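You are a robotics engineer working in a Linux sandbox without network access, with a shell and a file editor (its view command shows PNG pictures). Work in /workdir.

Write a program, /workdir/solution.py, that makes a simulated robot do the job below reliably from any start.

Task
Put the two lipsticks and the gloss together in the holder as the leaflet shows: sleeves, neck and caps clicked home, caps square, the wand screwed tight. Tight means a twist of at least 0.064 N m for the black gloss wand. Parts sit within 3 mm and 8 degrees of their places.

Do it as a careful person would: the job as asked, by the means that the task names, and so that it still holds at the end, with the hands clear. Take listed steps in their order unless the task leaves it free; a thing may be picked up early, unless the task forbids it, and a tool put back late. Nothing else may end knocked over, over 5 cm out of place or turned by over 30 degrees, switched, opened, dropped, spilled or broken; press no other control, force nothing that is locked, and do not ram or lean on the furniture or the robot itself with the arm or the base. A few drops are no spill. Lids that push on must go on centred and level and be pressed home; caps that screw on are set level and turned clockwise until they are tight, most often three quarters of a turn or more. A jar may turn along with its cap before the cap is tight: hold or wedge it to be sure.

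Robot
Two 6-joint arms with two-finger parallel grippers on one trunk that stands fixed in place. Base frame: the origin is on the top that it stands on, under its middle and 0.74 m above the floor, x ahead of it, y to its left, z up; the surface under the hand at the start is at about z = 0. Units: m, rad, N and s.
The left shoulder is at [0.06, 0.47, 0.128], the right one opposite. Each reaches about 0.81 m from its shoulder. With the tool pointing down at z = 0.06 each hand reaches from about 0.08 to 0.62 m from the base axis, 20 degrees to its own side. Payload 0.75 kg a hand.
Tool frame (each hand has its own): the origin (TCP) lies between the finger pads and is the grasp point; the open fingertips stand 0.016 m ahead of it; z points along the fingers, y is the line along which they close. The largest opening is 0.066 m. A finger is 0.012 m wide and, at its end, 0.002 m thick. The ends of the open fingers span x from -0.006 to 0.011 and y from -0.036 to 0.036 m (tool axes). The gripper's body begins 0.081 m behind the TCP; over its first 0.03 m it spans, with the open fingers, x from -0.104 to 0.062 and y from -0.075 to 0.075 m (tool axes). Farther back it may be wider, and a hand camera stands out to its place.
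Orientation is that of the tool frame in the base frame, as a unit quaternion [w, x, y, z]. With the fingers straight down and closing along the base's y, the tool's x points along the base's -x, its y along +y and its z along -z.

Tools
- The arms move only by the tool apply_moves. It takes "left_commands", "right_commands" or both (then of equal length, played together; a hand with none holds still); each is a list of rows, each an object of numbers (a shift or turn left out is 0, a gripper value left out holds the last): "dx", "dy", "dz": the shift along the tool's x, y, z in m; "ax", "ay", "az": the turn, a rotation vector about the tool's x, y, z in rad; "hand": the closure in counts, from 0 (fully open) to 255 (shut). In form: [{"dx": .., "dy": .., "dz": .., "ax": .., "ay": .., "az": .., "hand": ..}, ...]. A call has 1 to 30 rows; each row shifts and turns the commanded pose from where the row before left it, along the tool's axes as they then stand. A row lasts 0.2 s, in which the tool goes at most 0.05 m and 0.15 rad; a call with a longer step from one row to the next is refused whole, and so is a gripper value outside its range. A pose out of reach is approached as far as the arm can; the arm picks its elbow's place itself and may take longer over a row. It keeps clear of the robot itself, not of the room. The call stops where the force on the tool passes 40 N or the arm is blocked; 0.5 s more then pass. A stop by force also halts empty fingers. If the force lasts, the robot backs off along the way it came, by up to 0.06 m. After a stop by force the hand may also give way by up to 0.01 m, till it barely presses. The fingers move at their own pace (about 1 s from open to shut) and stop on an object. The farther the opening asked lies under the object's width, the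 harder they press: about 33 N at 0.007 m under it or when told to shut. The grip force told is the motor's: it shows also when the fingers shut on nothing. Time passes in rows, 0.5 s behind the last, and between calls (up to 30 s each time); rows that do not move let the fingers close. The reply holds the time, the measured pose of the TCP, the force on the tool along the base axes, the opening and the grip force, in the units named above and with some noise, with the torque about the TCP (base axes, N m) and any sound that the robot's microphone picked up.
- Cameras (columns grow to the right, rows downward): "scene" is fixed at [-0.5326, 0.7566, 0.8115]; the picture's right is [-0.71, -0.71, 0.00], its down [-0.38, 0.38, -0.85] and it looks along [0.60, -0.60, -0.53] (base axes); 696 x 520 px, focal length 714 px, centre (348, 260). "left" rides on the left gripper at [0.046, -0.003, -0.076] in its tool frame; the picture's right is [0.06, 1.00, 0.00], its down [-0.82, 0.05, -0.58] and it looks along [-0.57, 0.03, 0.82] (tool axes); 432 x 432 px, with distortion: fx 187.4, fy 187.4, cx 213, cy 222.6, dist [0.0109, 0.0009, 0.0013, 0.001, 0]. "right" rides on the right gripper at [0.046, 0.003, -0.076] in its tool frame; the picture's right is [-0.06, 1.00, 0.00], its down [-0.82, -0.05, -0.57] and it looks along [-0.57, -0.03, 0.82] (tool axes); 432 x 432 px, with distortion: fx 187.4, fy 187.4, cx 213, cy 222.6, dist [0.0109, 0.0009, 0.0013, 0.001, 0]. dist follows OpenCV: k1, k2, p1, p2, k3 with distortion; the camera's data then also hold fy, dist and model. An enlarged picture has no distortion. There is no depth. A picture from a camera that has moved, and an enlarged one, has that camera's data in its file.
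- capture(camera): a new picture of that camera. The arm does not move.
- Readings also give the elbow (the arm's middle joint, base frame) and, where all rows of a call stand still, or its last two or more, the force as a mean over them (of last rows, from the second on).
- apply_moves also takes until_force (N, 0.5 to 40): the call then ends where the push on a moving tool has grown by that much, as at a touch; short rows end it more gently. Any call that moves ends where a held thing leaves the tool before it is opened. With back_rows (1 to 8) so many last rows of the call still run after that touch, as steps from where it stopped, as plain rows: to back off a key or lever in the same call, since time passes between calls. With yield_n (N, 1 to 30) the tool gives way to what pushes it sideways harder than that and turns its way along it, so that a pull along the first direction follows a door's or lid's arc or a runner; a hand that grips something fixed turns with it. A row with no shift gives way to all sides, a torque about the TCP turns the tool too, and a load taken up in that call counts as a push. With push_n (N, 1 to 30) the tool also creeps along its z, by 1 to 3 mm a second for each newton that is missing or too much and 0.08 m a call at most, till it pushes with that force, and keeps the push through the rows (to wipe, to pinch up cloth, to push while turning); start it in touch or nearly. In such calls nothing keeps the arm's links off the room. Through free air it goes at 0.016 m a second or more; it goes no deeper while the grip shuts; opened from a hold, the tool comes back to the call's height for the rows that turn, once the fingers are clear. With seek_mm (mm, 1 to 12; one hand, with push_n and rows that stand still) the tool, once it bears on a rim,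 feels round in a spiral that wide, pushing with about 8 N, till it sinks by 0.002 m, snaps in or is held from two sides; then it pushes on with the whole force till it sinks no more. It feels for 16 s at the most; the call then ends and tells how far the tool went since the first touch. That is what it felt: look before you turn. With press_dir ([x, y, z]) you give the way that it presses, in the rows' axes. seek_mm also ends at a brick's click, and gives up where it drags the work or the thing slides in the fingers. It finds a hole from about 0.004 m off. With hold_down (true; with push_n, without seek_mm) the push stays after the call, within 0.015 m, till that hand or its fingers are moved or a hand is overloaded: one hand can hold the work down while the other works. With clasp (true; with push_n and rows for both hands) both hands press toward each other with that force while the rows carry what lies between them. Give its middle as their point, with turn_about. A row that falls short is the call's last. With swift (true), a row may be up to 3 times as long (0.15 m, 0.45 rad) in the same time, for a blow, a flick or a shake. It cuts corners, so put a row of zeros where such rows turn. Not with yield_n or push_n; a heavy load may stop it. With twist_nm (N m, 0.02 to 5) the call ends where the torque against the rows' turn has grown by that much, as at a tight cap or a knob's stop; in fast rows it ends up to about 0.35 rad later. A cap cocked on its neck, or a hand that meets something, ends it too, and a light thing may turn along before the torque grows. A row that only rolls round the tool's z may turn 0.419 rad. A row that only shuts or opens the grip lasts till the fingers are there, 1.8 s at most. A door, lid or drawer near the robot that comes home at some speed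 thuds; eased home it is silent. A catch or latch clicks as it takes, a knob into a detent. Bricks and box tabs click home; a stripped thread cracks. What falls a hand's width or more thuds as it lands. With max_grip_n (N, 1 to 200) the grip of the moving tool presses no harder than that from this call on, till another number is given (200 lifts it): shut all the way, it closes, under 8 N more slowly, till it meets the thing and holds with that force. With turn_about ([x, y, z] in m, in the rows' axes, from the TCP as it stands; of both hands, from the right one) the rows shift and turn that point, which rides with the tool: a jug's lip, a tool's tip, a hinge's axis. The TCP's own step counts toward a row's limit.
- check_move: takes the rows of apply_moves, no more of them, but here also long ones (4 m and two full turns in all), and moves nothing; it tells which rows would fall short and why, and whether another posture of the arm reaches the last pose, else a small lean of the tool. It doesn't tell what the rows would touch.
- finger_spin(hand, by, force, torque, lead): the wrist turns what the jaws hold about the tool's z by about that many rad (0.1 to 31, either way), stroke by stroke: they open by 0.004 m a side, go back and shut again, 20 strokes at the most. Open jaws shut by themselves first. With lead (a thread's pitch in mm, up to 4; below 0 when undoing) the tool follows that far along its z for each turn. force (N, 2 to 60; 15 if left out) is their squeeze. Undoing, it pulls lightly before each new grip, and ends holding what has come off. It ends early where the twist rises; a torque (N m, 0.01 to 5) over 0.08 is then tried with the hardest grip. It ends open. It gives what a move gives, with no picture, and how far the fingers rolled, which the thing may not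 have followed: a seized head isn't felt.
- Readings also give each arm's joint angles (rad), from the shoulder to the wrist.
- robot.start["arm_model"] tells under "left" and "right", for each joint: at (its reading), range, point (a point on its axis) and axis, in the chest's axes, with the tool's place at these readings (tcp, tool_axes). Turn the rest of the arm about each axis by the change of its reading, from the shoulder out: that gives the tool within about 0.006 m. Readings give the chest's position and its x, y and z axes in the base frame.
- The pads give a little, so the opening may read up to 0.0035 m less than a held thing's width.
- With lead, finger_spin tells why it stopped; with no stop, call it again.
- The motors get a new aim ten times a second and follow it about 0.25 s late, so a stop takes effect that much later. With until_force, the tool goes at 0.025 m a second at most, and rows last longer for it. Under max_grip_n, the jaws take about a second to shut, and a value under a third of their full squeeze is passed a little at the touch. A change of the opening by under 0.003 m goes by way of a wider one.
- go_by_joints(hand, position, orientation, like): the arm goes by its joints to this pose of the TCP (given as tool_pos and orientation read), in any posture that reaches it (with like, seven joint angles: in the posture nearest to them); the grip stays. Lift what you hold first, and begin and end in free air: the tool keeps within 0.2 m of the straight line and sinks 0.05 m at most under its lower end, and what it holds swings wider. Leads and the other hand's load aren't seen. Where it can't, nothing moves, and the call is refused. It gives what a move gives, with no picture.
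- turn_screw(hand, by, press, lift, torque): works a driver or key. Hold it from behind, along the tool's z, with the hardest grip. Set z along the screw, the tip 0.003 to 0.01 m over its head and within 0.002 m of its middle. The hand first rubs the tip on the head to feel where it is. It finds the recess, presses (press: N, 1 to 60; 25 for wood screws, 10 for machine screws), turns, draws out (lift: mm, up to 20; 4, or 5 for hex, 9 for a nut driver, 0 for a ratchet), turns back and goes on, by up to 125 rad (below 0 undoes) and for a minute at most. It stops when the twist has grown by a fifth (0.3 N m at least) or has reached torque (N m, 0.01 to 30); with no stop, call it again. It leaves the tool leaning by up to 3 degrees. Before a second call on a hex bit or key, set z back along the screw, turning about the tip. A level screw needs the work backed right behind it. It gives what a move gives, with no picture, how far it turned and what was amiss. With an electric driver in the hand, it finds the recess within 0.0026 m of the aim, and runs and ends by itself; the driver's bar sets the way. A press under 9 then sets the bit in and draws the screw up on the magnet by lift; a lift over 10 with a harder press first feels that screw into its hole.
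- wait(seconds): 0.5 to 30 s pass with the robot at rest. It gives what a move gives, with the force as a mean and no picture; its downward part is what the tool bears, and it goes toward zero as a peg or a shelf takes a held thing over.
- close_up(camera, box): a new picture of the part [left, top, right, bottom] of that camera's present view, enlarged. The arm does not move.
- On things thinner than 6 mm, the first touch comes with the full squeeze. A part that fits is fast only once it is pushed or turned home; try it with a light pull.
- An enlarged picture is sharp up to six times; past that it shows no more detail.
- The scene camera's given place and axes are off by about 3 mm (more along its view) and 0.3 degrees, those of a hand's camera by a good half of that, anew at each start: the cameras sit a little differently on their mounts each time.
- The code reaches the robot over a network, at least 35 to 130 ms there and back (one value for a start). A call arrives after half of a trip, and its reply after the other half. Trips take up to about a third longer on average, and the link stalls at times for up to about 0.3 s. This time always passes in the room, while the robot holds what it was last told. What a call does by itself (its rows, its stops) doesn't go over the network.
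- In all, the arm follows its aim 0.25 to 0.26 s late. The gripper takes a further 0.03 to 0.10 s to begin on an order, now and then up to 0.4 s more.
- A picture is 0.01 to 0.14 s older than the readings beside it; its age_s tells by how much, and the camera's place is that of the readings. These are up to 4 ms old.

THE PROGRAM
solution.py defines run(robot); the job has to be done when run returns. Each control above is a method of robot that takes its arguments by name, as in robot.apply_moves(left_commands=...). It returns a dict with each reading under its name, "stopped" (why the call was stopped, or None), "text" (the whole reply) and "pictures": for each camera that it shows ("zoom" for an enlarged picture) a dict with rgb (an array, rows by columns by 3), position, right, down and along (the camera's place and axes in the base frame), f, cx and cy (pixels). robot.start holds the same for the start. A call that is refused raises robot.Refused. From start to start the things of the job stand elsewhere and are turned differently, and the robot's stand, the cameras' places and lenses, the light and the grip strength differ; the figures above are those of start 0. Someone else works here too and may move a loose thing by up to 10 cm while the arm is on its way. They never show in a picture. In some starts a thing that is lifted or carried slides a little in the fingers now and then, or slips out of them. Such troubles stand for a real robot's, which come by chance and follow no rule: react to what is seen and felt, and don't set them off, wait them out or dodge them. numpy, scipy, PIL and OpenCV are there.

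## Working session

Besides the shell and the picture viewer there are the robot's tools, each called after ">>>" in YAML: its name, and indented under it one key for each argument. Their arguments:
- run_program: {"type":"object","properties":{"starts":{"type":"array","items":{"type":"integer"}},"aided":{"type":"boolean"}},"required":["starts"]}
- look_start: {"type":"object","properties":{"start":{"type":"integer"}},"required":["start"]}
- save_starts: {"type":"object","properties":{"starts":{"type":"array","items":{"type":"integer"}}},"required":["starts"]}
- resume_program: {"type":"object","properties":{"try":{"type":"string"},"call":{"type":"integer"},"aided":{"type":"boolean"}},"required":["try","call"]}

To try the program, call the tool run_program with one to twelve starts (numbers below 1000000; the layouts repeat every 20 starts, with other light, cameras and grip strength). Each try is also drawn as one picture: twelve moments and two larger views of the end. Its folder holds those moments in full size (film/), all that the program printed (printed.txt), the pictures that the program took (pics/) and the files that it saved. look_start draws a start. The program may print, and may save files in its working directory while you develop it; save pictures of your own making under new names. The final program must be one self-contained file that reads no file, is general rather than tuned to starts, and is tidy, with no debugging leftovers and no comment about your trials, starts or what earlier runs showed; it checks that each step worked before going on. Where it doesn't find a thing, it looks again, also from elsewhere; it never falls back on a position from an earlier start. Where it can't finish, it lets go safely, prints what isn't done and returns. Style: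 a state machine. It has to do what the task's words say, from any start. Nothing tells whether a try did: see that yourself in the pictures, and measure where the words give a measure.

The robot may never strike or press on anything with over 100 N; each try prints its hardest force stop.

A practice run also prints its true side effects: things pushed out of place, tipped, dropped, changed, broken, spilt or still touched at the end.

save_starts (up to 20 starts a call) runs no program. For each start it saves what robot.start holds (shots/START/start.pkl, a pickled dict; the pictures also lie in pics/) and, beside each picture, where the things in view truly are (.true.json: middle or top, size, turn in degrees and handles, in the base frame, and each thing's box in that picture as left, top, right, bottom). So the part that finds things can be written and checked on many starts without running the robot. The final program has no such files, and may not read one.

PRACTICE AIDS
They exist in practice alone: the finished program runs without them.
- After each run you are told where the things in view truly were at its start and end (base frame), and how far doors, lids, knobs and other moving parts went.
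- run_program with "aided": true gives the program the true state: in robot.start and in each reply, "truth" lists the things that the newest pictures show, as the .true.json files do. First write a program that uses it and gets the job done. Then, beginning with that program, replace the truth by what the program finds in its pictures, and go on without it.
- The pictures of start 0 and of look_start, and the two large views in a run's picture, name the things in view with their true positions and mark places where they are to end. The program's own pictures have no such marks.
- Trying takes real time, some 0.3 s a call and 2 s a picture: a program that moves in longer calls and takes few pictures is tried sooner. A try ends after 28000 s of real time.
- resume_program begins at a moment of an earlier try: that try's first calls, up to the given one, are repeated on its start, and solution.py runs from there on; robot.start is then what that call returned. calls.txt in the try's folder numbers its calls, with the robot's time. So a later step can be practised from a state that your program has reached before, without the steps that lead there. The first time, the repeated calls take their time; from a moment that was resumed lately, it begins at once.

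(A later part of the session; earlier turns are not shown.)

```bash
cd /workdir && cat src/z_job.py
```

```text
# ---------------------------------------------------------------------------- the job

SURVEY = (  # the camera's x and y from the board's middle, and its heading, for the left hand
    (-0.14, 0.17, 0), (0.0, 0.17, 0), (-0.05, 0.18, -90), (-0.05, 0.37, -90), (-0.30, 0.19, 0))
WIDER_SURVEY = ((-0.12, 0.35, 0), (0.05, 0.35, 0), (-0.05, 0.25, 90), (-0.17, 0.22, -130))
SURVEY_HEIGHT = 0.3
SURVEY_BOXES = ((0, 0, 228, 228), (204, 0, 432, 228))
LOOKOUT = np.array([0.13, 0.44, 0.19])  # where the left hand waits and watches, from the board's middle
PATIENCE = 14  # how often a state may come up for one part
PLAY = 2.5 * MM  # how far above its seat a part may seem to be
SNUG = 4.5 * MM  # within this of its seat, what holds a part up is its catch
BEARING = 5.5 * MM  # a hand that stays so far above its aim bears on something
THREAD_TURN, THREAD_TRAVEL, THREAD_PITCH = 12.3, 4 * MM, 2
TIGHT = 0.08  # N m


class Job:
    """The state machine. Each state is a method that returns the next one."""

    def __init__(self, robot):
        self.robot = robot
        self.calibration = Calibration()
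        self.arms = [Arm(robot, name, self.calibration) for name in ("right", "left")]
        self.scene = Scene(self.calibration, leaflet_parts())
        self.todo = list(self.scene.parts)
        self.arm = self.arms[0]  # the arm at work
        self.move = None  # where its hand closes or opens next
        self.hold = None  # the part's pose in the tool frame while it is held
        self.origin = None  # where the held part was taken from
        self.misses = 0  # how often it has not gone in since
        self.clicked = False
        self.turned = 0.0
        self.visits = Counter()

    @property
    def part(self):
        return self.todo[0]

    def run(self):
        state = self.orient
        while state:
            self.visits[state] += 1
            if self.visits[state] > PATIENCE:
                state = self.finish
            try:
                state = state()
            except (Stopped, self.robot.Refused) as trouble:
                print(f"Interrupted: {trouble}")
                state = None if state == self.finish else self.recover
        print(f"Not done: {', '.join(part.name for part in self.todo)}." if self.todo else "The set is together.")

    # ------------------------------------------------------------------------ states

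    def orient(self):
        """Finds the board in the first pictures."""
        views = [arm.lens for arm in self.arms]
        for arm in self.arms:
            arm.lens.hide_fingers(arm.mount, arm.opening, 3 * MM)
        self.calibration.place_board(find_board([*views, View(self.robot.start["pictures"]["scene"])]))
        for arm in self.arms:
            arm.place_view(arm.lens)
        self.scene.leaflet = self.calibration.board @ flat_pose(BOARD_SLAB[1][0] + 15 * MM, 0, 0)
        self.use(self.arms[1])
        return self.survey

    def survey(self):
        """Photographs the table from above and finds all parts that are not yet home."""
        wide = self.visits[self.survey] > 1 and self.part.pose is None and self.visits[self.survey] % 2 == 0
        whole, enlarged = [], []
        for arm in sorted(self.arms, key=lambda arm: arm is not self.arm):
            self.use(arm, FULL_OPENING)
            for x, y, heading in SURVEY + WIDER_SURVEY * wide:
                R = tool_axes(arm.side * heading * DEG, 10 * DEG)
                eye = carry(self.calibration.board, (x, arm.side * y, SURVEY_HEIGHT))
                self.travel(pose(eye - R @ arm.mount[:3, 3], R))
                whole.append(arm.photograph(self.bodies()))
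                enlarged += [arm.photograph(self.bodies(), box) for box in SURVEY_BOXES]
        board = self.calibration.board
        for view in whole + enlarged:
            view.pose = board @ inverse(view.board) @ view.pose
        self.scene.find_leaflet(whole + enlarged)
        for part in self.todo:
            part.put(None)
        wand, stand = self.todo[-1], board @ WAND_STAND
        score, T = in_socket(wand, stand, facing(enlarged, stand[:3, 3] + wand.solid.length * UP))
        wand.score = score
        if score > LEAST_LIKENESS[wand.colour]:
            wand.put(T, stand)
        low, high = ((-0.12, -0.52), (0.68, 0.52)) if wide else board[:2, 3] + ((-0.32, -0.42), (0.24, 0.42))
        search = Search(self.scene, enlarged, low, high)
        search.map_clutter()
        search.locate([part for part in self.todo if part.pose is None])
        return self.choose

    def choose(self):
        """Plans the next grasp, once it is known where the next part is and which way round."""
        if not self.todo:
            return self.finish
        if self.part.pose is None:
            return self.survey
        if self.part.rival is not None and self.visits[self.inspect] < 4:
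            return self.inspect
        self.move = Planner(self.scene, self.arms, self.part).pick()
        return self.approach if self.move.arm else self.survey

    def inspect(self):
        """Looks at one end of the part from near."""
        part = self.part
        end = (part.pose, part.rival)[self.visits[self.inspect] % 2][:3, 2] * (1, 1, 0)
        side = unit(end + 0.2 * unit((0, np.sign(part.middle[1]), 0) - part.middle * (1, 0, 0)))
        move = viewpoint(self.scene, self.arms, part, unit(side + 0.7 * UP))
        if move.arm:
            self.use(move.arm)
            self.travel(move.tool)
            view = self.look(part.hull)
            if not refind(self.scene, part, [view]):
                return self.survey
            place_part(self.scene, part, part.pose, [view, *part.views])
        return self.choose

    def approach(self):
        """Brings the open hand over the part and aims it by a fresh look."""
        part, move = self.part, self.move
        self.use(move.arm, move.opening)
        self.travel(move.hover)
        before = part.pose
        if not refind(self.scene, part, [self.look(part.hull)]):
            return self.survey
        move.tool = spun_like(part.solid, part.pose, before) @ inverse(before) @ move.tool
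        return self.grasp

    def grasp(self):
        """Closes on the part, checks the width between the pads and lifts."""
        arm, part, move = self.arm, self.part, self.move
        if not self.reach_down(move):
            return self.withdraw
        hold = squared(part.solid, inverse(arm.tool) @ part.pose)
        arm.set_opening(0)
        if not self.grips(hold):
            return self.withdraw
        seated = part.socket is not None and distance(part.socket, self.scene.seat(part)) < PLAY
        rise = (self.scene.floor(part.hull) - part.hull[:, 2]).max() + HOVER
        self.hold, self.origin, self.misses = hold, part.pose, 0
        part.put(None)
        if seated:
            return self.insert
        arm.move(backed_off(arm.tool, rise))
        return self.bring

    def bring(self):
        """Takes the part over its seat or over a free spot, and looks at how it lies in the hand."""
        arm, part = self.arm, self.part
        reluctance = 3 * DETOUR * (self.misses > 1 and part.solid is not WAND)
        move, seating = Planner(self.scene, self.arms, part).place(arm, self.hold, reluctance)
        if not move.arm:
            move = Move(0, arm, self.origin @ inverse(self.hold), self.move.opening, HOVER)
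        self.move, planned = move, self.hold
        self.travel(move.hover)
        points = np.vstack([carry(arm.tool @ planned, part.solid.hull), carry(move.tool @ planned, part.depth * UP)])
        views = [self.look(points), self.watch(points)]
        self.hold = seen_hold(part, planned, arm.tool, views)
        if not self.grips(self.hold):
            return self.recover
        if distance(self.hold, planned) > 6 * MM or angle_between(self.hold[:3, 2], planned[:3, 2]) > 6 * DEG:
            return self.bring
        move.tool = move.tool @ planned @ inverse(self.hold)
        return self.insert if seating else self.set_down

    def set_down(self):
        """Stands or lays the part on the free spot, to take it anew from there."""
        self.lower(self.move.tool, 0)
        self.part.put(self.scene.rested(self.part.solid, (self.move.tool @ self.hold)[None])[0])
        self.release()
        return self.choose if refind(self.scene, self.part, [self.look(self.part.hull)]) else self.survey

    def insert(self):
        """Lowers the part into its seat and presses it home till it clicks."""
        arm, part = self.arm, self.part
        seat = spun_like(part.solid, self.scene.seat(part), arm.tool @ self.hold)
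        self.move.tool, self.move.rise = seat @ inverse(self.hold), part.depth + HOVER * 2 / 3
        arm.sounds.clear()
        self.lower(self.move.tool, part.depth)
        if self.height_over(self.move.tool) > SNUG and "snap" not in arm.sounds:
            arm.feel_for_hole()
        if self.height_over(self.move.tool) > SNUG and "snap" not in arm.sounds:
            self.misses += 1
            arm.rest()
            arm.move(self.move.hover)
            return self.bring
        for _ in range(6):
            if part.solid in CLICKING and "snap" not in arm.sounds:
                arm.press((arm.tool @ self.hold)[:3, 3], 4)
        self.clicked = arm.sounds[-1:] == ["snap"]
        part.put(seat, seat)
        self.release()
        return self.check

    def check(self):
        """Looks whether the part stands in its seat."""
        part = self.part
        seen = refind(self.scene, part, [self.look(part.hull), self.watch(part.hull)])
        if self.clicked:
            part.put(part.socket, part.socket)
        elif not seen:
            return self.survey
        elif part.solid in CLICKING or part.pose[2, 3] > part.socket[2, 3] + PLAY:
            return self.choose
        return self.screw if part.solid is WAND else self.advance

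    def screw(self):
        """Turns the wand clockwise till its twist has risen to the mark three times running."""
        part = self.part
        self.move = move = screwing_grasp(self.scene, self.arms, part)
        self.use(move.arm, move.opening)
        tight = 0
        for _ in range(12):
            self.travel(move.hover)
            if not refind(self.scene, part, [self.look(part.hull), self.watch(part.hull)]):
                return self.survey
            if tight == 3:
                break
            move.tool[:3, 3] = carry(part.pose, SCREW_GRIP * UP)
            if self.reach_down(move):
                angle, stopped = self.arm.spin(4.0, TIGHT, THREAD_PITCH)
                self.turned, tight = self.turned + angle, tight + 1 if stopped else 0
                self.arm.set_opening(move.opening)
            self.arm.move(backed_off(self.arm.tool, move.rise))
        return self.advance

    def advance(self):
        """Goes on to the next part."""
        self.todo.pop(0)
        self.visits.clear()
        self.clicked = False
        return self.choose

    def withdraw(self):
        """Backs off from a grasp that went wrong."""
        self.arm.rest()
        self.arm.set_opening(self.move.opening)
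        self.arm.move(self.move.hover)
        return self.survey if self.visits[self.withdraw] % 3 == 0 else self.choose

    def recover(self):
        """Gets clear after a stop, with the part if it is still in the hand."""
        arm = self.arm
        arm.read(self.robot.wait(seconds=1))
        arm.aim = arm.q.copy()
        if self.hold is not None and not self.grips(self.hold):
            self.hold = None
            arm.set_opening(self.move.opening)
        arm.move(backed_off(arm.tool, 2 * HOVER))
        return self.survey if self.hold is None else self.bring

    def finish(self):
        """Puts back what the hand holds and takes the hands away."""
        if self.hold is not None:
            self.move = Move(0, self.arm, self.origin @ inverse(self.hold), self.move.opening, 4 * HOVER)
            self.travel(self.move.hover)
            self.lower(self.move.tool, 0)
            self.release()
        self.park()

    # ------------------------------------------------------------------------ steps that the states share

    def bodies(self):
        held = [] if self.hold is None else [carry(self.arm.tool @ self.hold, self.part.solid.hull)]
        return held + [part.hull for part in self.scene.others()]

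    def look(self, points):
        """An enlarged view of some points from the hand at work, once a whole view has placed that hand."""
        self.arm.photograph(self.bodies())
        return self.arm.zoom_at(points, self.bodies(), 60)

    def watch(self, points):
        """An enlarged view of some points from the hand that waits, less what stands before them."""
        watcher, hand = self.arms[self.arm is self.arms[0]], hand_bodies(self.arm)
        view = watcher.zoom_at(points, self.bodies() + hand)
        eye = view.pose[:2, 3]
        reach = np.linalg.norm(points[:, :2] - eye, axis=1).min()
        nearer = [part.hull for part in self.scene.others(self.part) if np.linalg.norm(part.middle[:2] - eye) < reach - 10 * MM]
        view.hide(hand + nearer, 2)
        return view

    def travel(self, goal):
        load = () if self.hold is None else carry(self.hold, self.part.solid.hull)
        self.arm.follow(route(self.scene, self.arm, goal, load))

    def park(self):
        """Takes the hand at work aside, to where its camera sees the holder."""
        place = carry(self.calibration.board, LOOKOUT * (1, self.arm.side, 1))
        x, y, _ = self.calibration.holder[:3, 3] - place
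        self.travel(pose(place, tool_axes(np.arctan2(y, x), 10 * DEG)))
        self.arm.photograph(self.bodies())

    def use(self, arm, opening=None):
        """Makes an arm the one at work, after the other has made way."""
        if arm is not self.arm:
            self.park()
            self.arm = arm
        if opening is not None and abs(opening - arm.opening) > MM:
            arm.set_opening(opening)

    def reach_down(self, move):
        """Goes from above to a pose with the fingers open; false if something is in the way."""
        self.arm.settle(move.hover, 1.2 * MM, tries=2)
        self.arm.move(move.tool, step=8 * MM)
        if self.arm.miss(move.tool, PAD) < BEARING:
            self.arm.settle(move.tool, MM, PAD)
        return self.arm.miss(move.tool, PAD) < 3 * MM

    def grips(self, hold):
        return -3.5 * MM < self.arm.opening - held_width(self.part.solid, hold) < MM

    def height_over(self, goal):
        return (self.arm.tool @ self.hold - goal @ self.hold)[2, 3]

    def lower(self, goal, depth):
        """Lowers the held part toward a pose of the hand, and a little beyond, till it bears on something."""
        arm, first = self.arm, min(depth + 4 * MM, self.height_over(goal) + 7 * MM)
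        arm.move(shifted(goal, first * UP), step=8 * MM)
        arm.settle(shifted(goal, first * UP), 0.8 * MM, self.hold[:3, 3])
        for level in np.linspace(first, -4 * MM, int(first / (5 * MM)) + 3)[1:]:
            arm.follow([arm.joints(shifted(goal, level * UP))], learn=False)
            if self.height_over(goal) - level > BEARING or "snap" in arm.sounds:
                break

    def release(self):
        arm = self.arm
        arm.rest()
        arm.set_opening(self.move.opening)
        rise = carry(arm.tool @ self.hold, self.part.solid.hull)[:, 2].max() + HOVER - carry(arm.tool, FINGER_TIP)[2]
        self.hold = None
        arm.sounds.clear()
        arm.move(backed_off(arm.tool, rise))


def run(robot):
    Job(robot).run()
```

```bash
cd /workdir && cat src/e_arm.py src/f_scene.py
```

```text
# ---------------------------------------------------------------------------- arms

SAG = np.array([0, 0.2, 0.1, 0.5, 0.25, 0]) * DEG  # per N m of the arm's weight
FRICTION = np.array([0.16, 0.42, 0.38, 0.12, 0.21, 0.12]) * DEG
LOAD_FRICTION = np.array([0, 0.105, 0, 0, 0, 0]) * DEG  # per N m
STIFFNESS = np.array([55, 265, 227, 10.4, 37, 10.4])  # N m per rad
FINE = 0.12 * DEG  # a joint is not driven against its friction for less
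SCATTER = 0.25 * DEG  # of where a joint comes to rest
PICTURE_SIZE = 432


class Stopped(Exception):
    """The robot ended a move early."""


class Arm:
    """One arm, steered in true poses, with its joints' sag and friction allowed for."""

    def __init__(self, robot, name, calibration):
        self.robot, self.name, self.calibration = robot, name, calibration
        model = robot.start["arm_model"][name]
        chest = np.array(robot.start["chest position"])
        self.linkage = Linkage(np.round(chest, 3) + model["point"][1])
        self.side = np.sign(self.linkage.shoulder[1])
        u, _, vt = np.linalg.svd(np.array(model["tool_axes"]).T)
        self.lens = View(robot.start["pictures"][name])
        self.mount = inverse(pose(chest + model["tcp"], u @ vt)) @ self.lens.pose
        self.trim = np.eye(4)  # what the last picture showed beyond the calibration
        self.sounds = []
        self.read(robot.start)
        self.aim = self.q - self.rest_band(self.q)[0]

    def read(self, reply):
        w, *xyz = reply[f"{self.name}_orientation"]
        self.q = self.linkage.joints(pose(reply[f"{self.name}_tool_pos"], Rotation.from_quat([*xyz, w]).as_matrix()))
        self.opening = reply[f"{self.name}_width"]
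        self.sounds += re.findall(r"snap|pop", str(reply.get("heard", "")))
        self.reply = reply
        if reply["stopped"]:
            self.aim = self.q.copy()

    @property
    def tool(self):
        return self.trim @ self.calibration.true_tool(self, self.q, self.calibration.errors(self))

    @property
    def offsets(self):
        return self.calibration.errors(self)[:6]

    @property
    def camera_in_tool(self):
        return nudged(self.mount, self.calibration.errors(self)[10:])

    def joints(self, T):
        """The readings at which the tool truly has that pose."""
        q = self.linkage.joints(inverse(self.trim) @ T) - self.offsets
        q[1:5] -= self.calibration.errors(self)[6:10] * (self.linkage.weight(q)[1:5] - USUAL_LOAD)
        return q

    def rest_band(self, q):
        """The middle and half width of the range, off their aim, in which the joints come to rest."""
        load = self.linkage.weight(q)
        return SAG * load, FRICTION + LOAD_FRICTION * np.abs(load)

    def rows_to(self, aim):
        """The rows that take the commanded pose to that of these joint angles."""
        for count in itertools.count(int(np.abs(aim - self.aim).max() / 0.145) + 1):
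            poses = self.linkage.tool(np.linspace(self.aim, aim, count + 1))
            steps = inverse(poses[:-1]) @ poses[1:]
            steps = np.c_[steps[:, :3, 3], turn_vector(steps[:, :3, :3])]
            if (np.linalg.norm(steps.reshape(-1, 2, 3), axis=2) < (0.049, 0.148)).all():
                self.aim = aim
                return [dict(zip(("dx", "dy", "dz", "ax", "ay", "az"), step)) for step in steps.tolist()]

    def send(self, rows, **options):
        for k in range(0, len(rows), 30):
            self.read(self.robot.apply_moves(**{f"{self.name}_commands": rows[k:k + 30]}, **options))
            if self.reply["stopped"]:
                raise Stopped(self.reply["stopped"])

    def follow(self, path, learn=True):
        """Runs through a list of joint readings, and learns from where it ends."""
        rows, last, expected, lean = [], self.q, self.q, 0
        for q in path:
            sag, friction = self.rest_band(q)
            lean = np.clip(lean + (q - last) / FINE, -1, 1)
            aim = q - sag + friction * lean
            expected = np.clip(expected, aim + sag - friction, aim + sag + friction)
            rows += self.rows_to(aim)
            last = q
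        self.send(rows)
        if learn:
            miss = self.q - expected
            self.aim = self.aim + miss - 0.65 * miss.clip(-SCATTER, SCATTER)

    def move(self, goal, step=0.012):
        """Goes to a pose in a straight line, easing in and out."""
        start = self.tool
        swing = np.linalg.norm(turn_vector(start[:3, :3].T @ goal[:3, :3]))
        count = int(1.5 * max(distance(start, goal) / step, swing / 0.12)) + 1
        shares = (1 - np.cos(np.linspace(0, np.pi, count + 1)[1:])) / 2
        self.follow([self.joints(between(start, goal, share)) for share in shares])

    def eased(self, path, step=0.04):
        """Joint readings along a path, one for each row, easing in and out."""
        path = np.array(path)
        shifts = np.linalg.norm(np.diff(self.linkage.tool(path)[:, :3, 3], axis=0), axis=1)
        rows = np.r_[0, np.maximum(shifts / step, np.abs(np.diff(path, axis=0)).max(1) / 0.12).cumsum()]
        shares = np.linspace(0, 1, int(np.ceil(1.25 * rows[-1])) + 1)[1:]
        shares -= np.sin(2 * np.pi * shares) / (8 * np.pi)
        return np.stack([np.interp(shares * rows[-1], rows, column) for column in path.T], 1)

    def miss(self, goal, point):
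        """How far a point of the hand, or one a finger's length from it, is off its place."""
        error = inverse(goal) @ self.tool
        return max(np.linalg.norm(carry(error, point) - point), 0.05 * np.linalg.norm(turn_vector(error[:3, :3])))

    def settle(self, goal, tolerance, point=FINGER_TIP, tries=3):
        """Corrects the pose in free air till a point of the hand is that near to its place."""
        for _ in range(tries):
            if self.miss(goal, point) > tolerance:
                self.follow([self.joints(goal)])

    def press(self, point, force):
        """Adds a downward force at a point of the hand, without shifting the hand sideways."""
        self.send(self.rows_to(self.aim + self.linkage.torques(self.q, point, -force * UP) / STIFFNESS))

    def rest(self):
        """Takes the drive off the joints, so that they do not creep on."""
        self.follow([self.q], learn=False)

    def feel_for_hole(self):
        """Feels round on the rim that the held part bears on, and pushes it down where it sinks."""
        self.read(self.robot.apply_moves(**{f"{self.name}_commands": [{"dz": 0}] * 5}, push_n=12, seek_mm=3,
                                         press_dir=(-self.tool[2, :3]).tolist()))
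        self.aim = self.q.copy()

    def spin(self, angle, torque, pitch):
        """Screws what is between the pads clockwise; how far the fingers rolled, and whether the twist ended it."""
        self.read(self.robot.finger_spin(hand=self.name, by=angle, force=20, torque=torque, lead=pitch))
        self.aim = self.q.copy()
        rolled = re.search(r"fingers rolled: *(-?[\d.]+)", self.reply["text"])
        return float(rolled[1]) if rolled else 0.0, "twist" in str(self.reply["stopped"])

    def set_opening(self, opening):
        self.send([{"hand": int(round(255 * np.clip(1 - opening / FULL_OPENING, 0, 1)))}])

    def photograph(self, bodies, box=(0, 0, PICTURE_SIZE, PICTURE_SIZE)):
        """A view from the hand's camera, placed by the board where the bodies don't hide it."""
        view = View(self.robot.close_up(camera=self.name, box=[int(b) for b in box])["pictures"]["zoom"])
        return self.place_view(view, bodies)

    def place_view(self, view, bodies=()):
        q = self.linkage.joints(view.pose @ inverse(self.mount))
        view.agreement = self.calibration.update(self, view, q, bodies)
        view.board = self.calibration.board
        self.trim = view.pose @ inverse(self.calibration.true_tool(self, q, self.calibration.errors(self)) @ self.camera_in_tool)
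        return view

    def zoom_at(self, points, bodies, least=36):
        """An enlarged view of some points, of at least so many pixels round them."""
        pixels = self.lens.pixels(carry(inverse(self.tool @ self.camera_in_tool), points))
        half = int(np.clip(np.ptp(pixels, axis=0).max() / 2 + least / 3, least, 120))
        middle = ((pixels.min(0) + pixels.max(0)) // 2).clip(half, PICTURE_SIZE - half)
        return self.photograph(bodies, (*(middle - half), *(middle + half)))


# ---------------------------------------------------------------------------- the scene

CELL = 3 * MM
POSTS = [(0, 0, 0.052, 0.11), (0, 0, 0.025, 0.6),  # the robot's trunk and shoulders: x, y, radius and height
         *((0.06, y, radius, height) for y in (0.47, -0.47) for radius, height in ((0.105, 0.01), (0.072, 0.2)))]
CLUTTER_HEIGHT = 35 * MM
COLOURLESS = ("plain", "black")
SEATS = {  # in mm: the height of a part's foot in its seat, and how far it goes down to get there
    CASE: (18, 12), TUBE: (18, 12), SLEEVE: (24, 18), BULLET: (52, 20), CAP: (42, 46), NECK: (76, 8), WAND: (38, 60)}
CLICKING = (SLEEVE, CAP, NECK)
WAND_STAND = pose(np.array([80, -215, 16]) * MM)


@dataclass(eq=False)
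class Part:
    name: str
    solid: Solid
    colour: str
    pocket: int  # counted from the holder's middle toward its left
    pose: np.ndarray = None  # of its foot, None while it is held or lost
    views: list = field(default_factory=list)  # those that show it at this pose
    rival: np.ndarray = None  # a pose with the ends changed over that the views allow as well
    socket: np.ndarray = None  # the pose of the socket that it stands in, if any

    @property
    def middle(self):
        return carry(self.pose, self.solid.middle)

    @property
    def hull(self):
        return carry(self.pose, self.solid.hull)

    @property
    def depth(self):
        """How far it goes into or over what is under it."""
        return SEATS[self.solid][1] * MM

    @property
    def sunk(self):
        """How much of it its socket hides."""
        return 0 if self.solid is CAP else self.depth

    def put(self, T, socket=None):
        self.pose, self.views, self.rival, self.socket = T, [], None, socket


def leaflet_parts():
    """The parts, in the leaflet's order."""
    return [Part("garnet case", CASE, "garnet", 1), Part("petal case", CASE, "petal", 0),
            Part("gloss tube", TUBE, "coral", -1),
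            Part("gold sleeve", SLEEVE, "gold", 1), Part("silver sleeve", SLEEVE, "plain", 0),
            Part("garnet bullet", BULLET, "garnet", 1), Part("petal bullet", BULLET, "petal", 0),
            Part("garnet cap", CAP, "garnet", 1), Part("petal cap", CAP, "petal", 0),
            Part("wiper neck", NECK, "plain", -1), Part("gloss wand", WAND, "black", -1)]


def box_clearance(box, points):
    T, half = box
    gap = np.abs(carry(inverse(T), points)) - half
    return np.linalg.norm(np.maximum(gap, 0), axis=-1) + np.minimum(gap.max(-1), 0)


def post_clearance(points):
    return np.min([np.maximum(np.hypot(points[..., 0] - x, points[..., 1] - y) - radius, points[..., 2] - height)
                   for x, y, radius, height in POSTS], 0)


class Scene:
    """The fixed things on the table and the parts' last known places."""

    def __init__(self, calibration, parts):
        self.calibration, self.parts = calibration, parts
        self.leaflet = None
        self.clutter = np.zeros(2), np.ones((1, 1))

    @property
    def blocks(self):
        board, holder = self.calibration.board, self.calibration.holder
        return [(board @ T, half) for T, half in [BOARD_SLAB, *BOARD_BLOCKS]] + [(holder @ HOLDER_BLOCK[0], HOLDER_BLOCK[1])]

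    def floor(self, points):
        """The height of the table, the board or a block under points."""
        level = np.zeros(points.shape[:-1])
        for T, half in self.blocks:
            over = (np.abs(carry(inverse(T), points)[..., :2]) < half[:2]).all(-1)
            level[over] = 2 * half[2]
        return level

    def leaflet_clearance(self, points):
        x, y, z = np.moveaxis(carry(inverse(self.leaflet), points), -1, 0)
        before = (LEAFLET_LEAN * z - x) / np.hypot(1, LEAFLET_LEAN)
        return np.maximum(np.maximum(before, np.abs(y) - LEAFLET_WIDTH / 2), z - LEAFLET_HEIGHT)

    def clutter_gap(self, points):
        """How far points lie, seen from above, from the large things beside the board."""
        corner, gaps = self.clutter
        return sample(gaps, (points[..., 1::-1] - corner[::-1]) / CELL)

    def others(self, part=None):
        return [other for other in self.parts if other is not part and other.pose is not None]

    def clearance(self, points, skip=None, floor=True):
        """How far points lie from all things but the skipped part; the clutter is soft and never quite in the way."""
        gaps = [self.leaflet_clearance(points), post_clearance(points)]
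        gaps += [box_clearance(box, points) for box in self.blocks[not floor:]] + [points[..., 2]] * floor
        gaps += [part.solid.clearance(carry(inverse(part.pose), points)) for part in self.others(skip)]
        gaps += [np.maximum(self.clutter_gap(points), points[..., 2] - CLUTTER_HEIGHT).clip(2 * MM)]
        return np.min(gaps, 0)

    def seat(self, part):
        return self.calibration.holder @ pose((0, part.pocket * POCKET_PITCH * MM, SEATS[part.solid][0] * MM))

    def vacant(self, part, T):
        """Whether the part can have that pose without lying in another thing."""
        core = carry(T, part.solid.core)
        return min(self.leaflet_clearance(core).min(), post_clearance(core * (1, 1, 0)).min()) > 0 and all(
            other.solid.clearance(carry(inverse(other.pose), core)).min() > 0
            and part.solid.clearance(carry(inverse(T) @ other.pose, other.solid.core)).min() > 0
            for other in self.others(part))

    def lookalikes(self, view, colour):
        """The pixels of fixed things that share a part's colour."""
        mask = np.zeros(view.hidden.shape, np.uint8)
        view.cover(mask, carry(self.leaflet, [z * LEAFLET_SLOPE + (0, y, 0) for z in np.linspace(0, LEAFLET_HEIGHT, 6)
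                                              for y in np.linspace(-0.5, 0.5, 9) * LEAFLET_WIDTH]))
        for x, y, radius, height in POSTS if colour in COLOURLESS else []:
            view.cover(mask, np.vstack([radius * compass(12) + (x, y, z) for z in (0, min(height, 0.12))]))
        labels = self.calibration.holder @ HOLDER_LABELS[0], HOLDER_LABELS[1]
        for T, half in self.blocks[1:] if colour == "plain" else [labels]:
            view.cover(mask, carry(T, BOX_CORNERS * half))
        return cv2.dilate(mask, np.ones((5, 5), np.uint8))

    def rested(self, solid, poses):
        """The poses moved up or down till the solid lies on what is under it."""
        points = carry_each(poses, solid.hull)
        poses = poses.copy()
        poses[:, 2, 3] += (self.floor(points) - points[..., 2]).max(1)
        return poses

    def find_leaflet(self, views):
        """Places the leaflet by the border between its paper and the table."""
        board = self.calibration.board
        border = LEAFLET.rows[:, :3]
        inward = 3 * MM * np.where(LEAFLET.rows[:, 3:4] == 0, LEAFLET_SLOPE, -np.sign(border) * (0, 1, 0))

        def contrast(place):
            T = board @ flat_pose(*place)
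            total = 0
            for view in views:
                inside, outside = view.project(carry(T, [border + inward, border - inward]))
                paper = sample(view.colours["plain"], inside) * sample(view.colours["ground"], outside)
                total += (paper * view.shows(inside)).sum()
            return total

        place = (0.15, 0, 0)
        for xs, ys, yaws in ((np.arange(-0.03, 0.12, 0.003), [0], np.arange(-6, 7, 1.5) * DEG),
                             ([0], np.arange(-0.2, 0.2, 0.004), [0])):
            along = about_z(place[2])[:2, :2]
            place = max((place + np.r_[along @ (x, y), yaw] for x in xs for y in ys for yaw in yaws), key=contrast)
        start = board @ flat_pose(*place)
        x, _, _ = adjust(lambda poses, reach: [Match(v, LEAFLET, T, reach) for v, T in zip(views, poses)],
                         lambda x: [inverse(v.pose) @ start @ flat_pose(*x) for v in views],
                         np.zeros(3), about_zero(5 * MM, 5 * MM, 2 * DEG), (6, 4, 3))
        self.leaflet = start @ flat_pose(*x)
```

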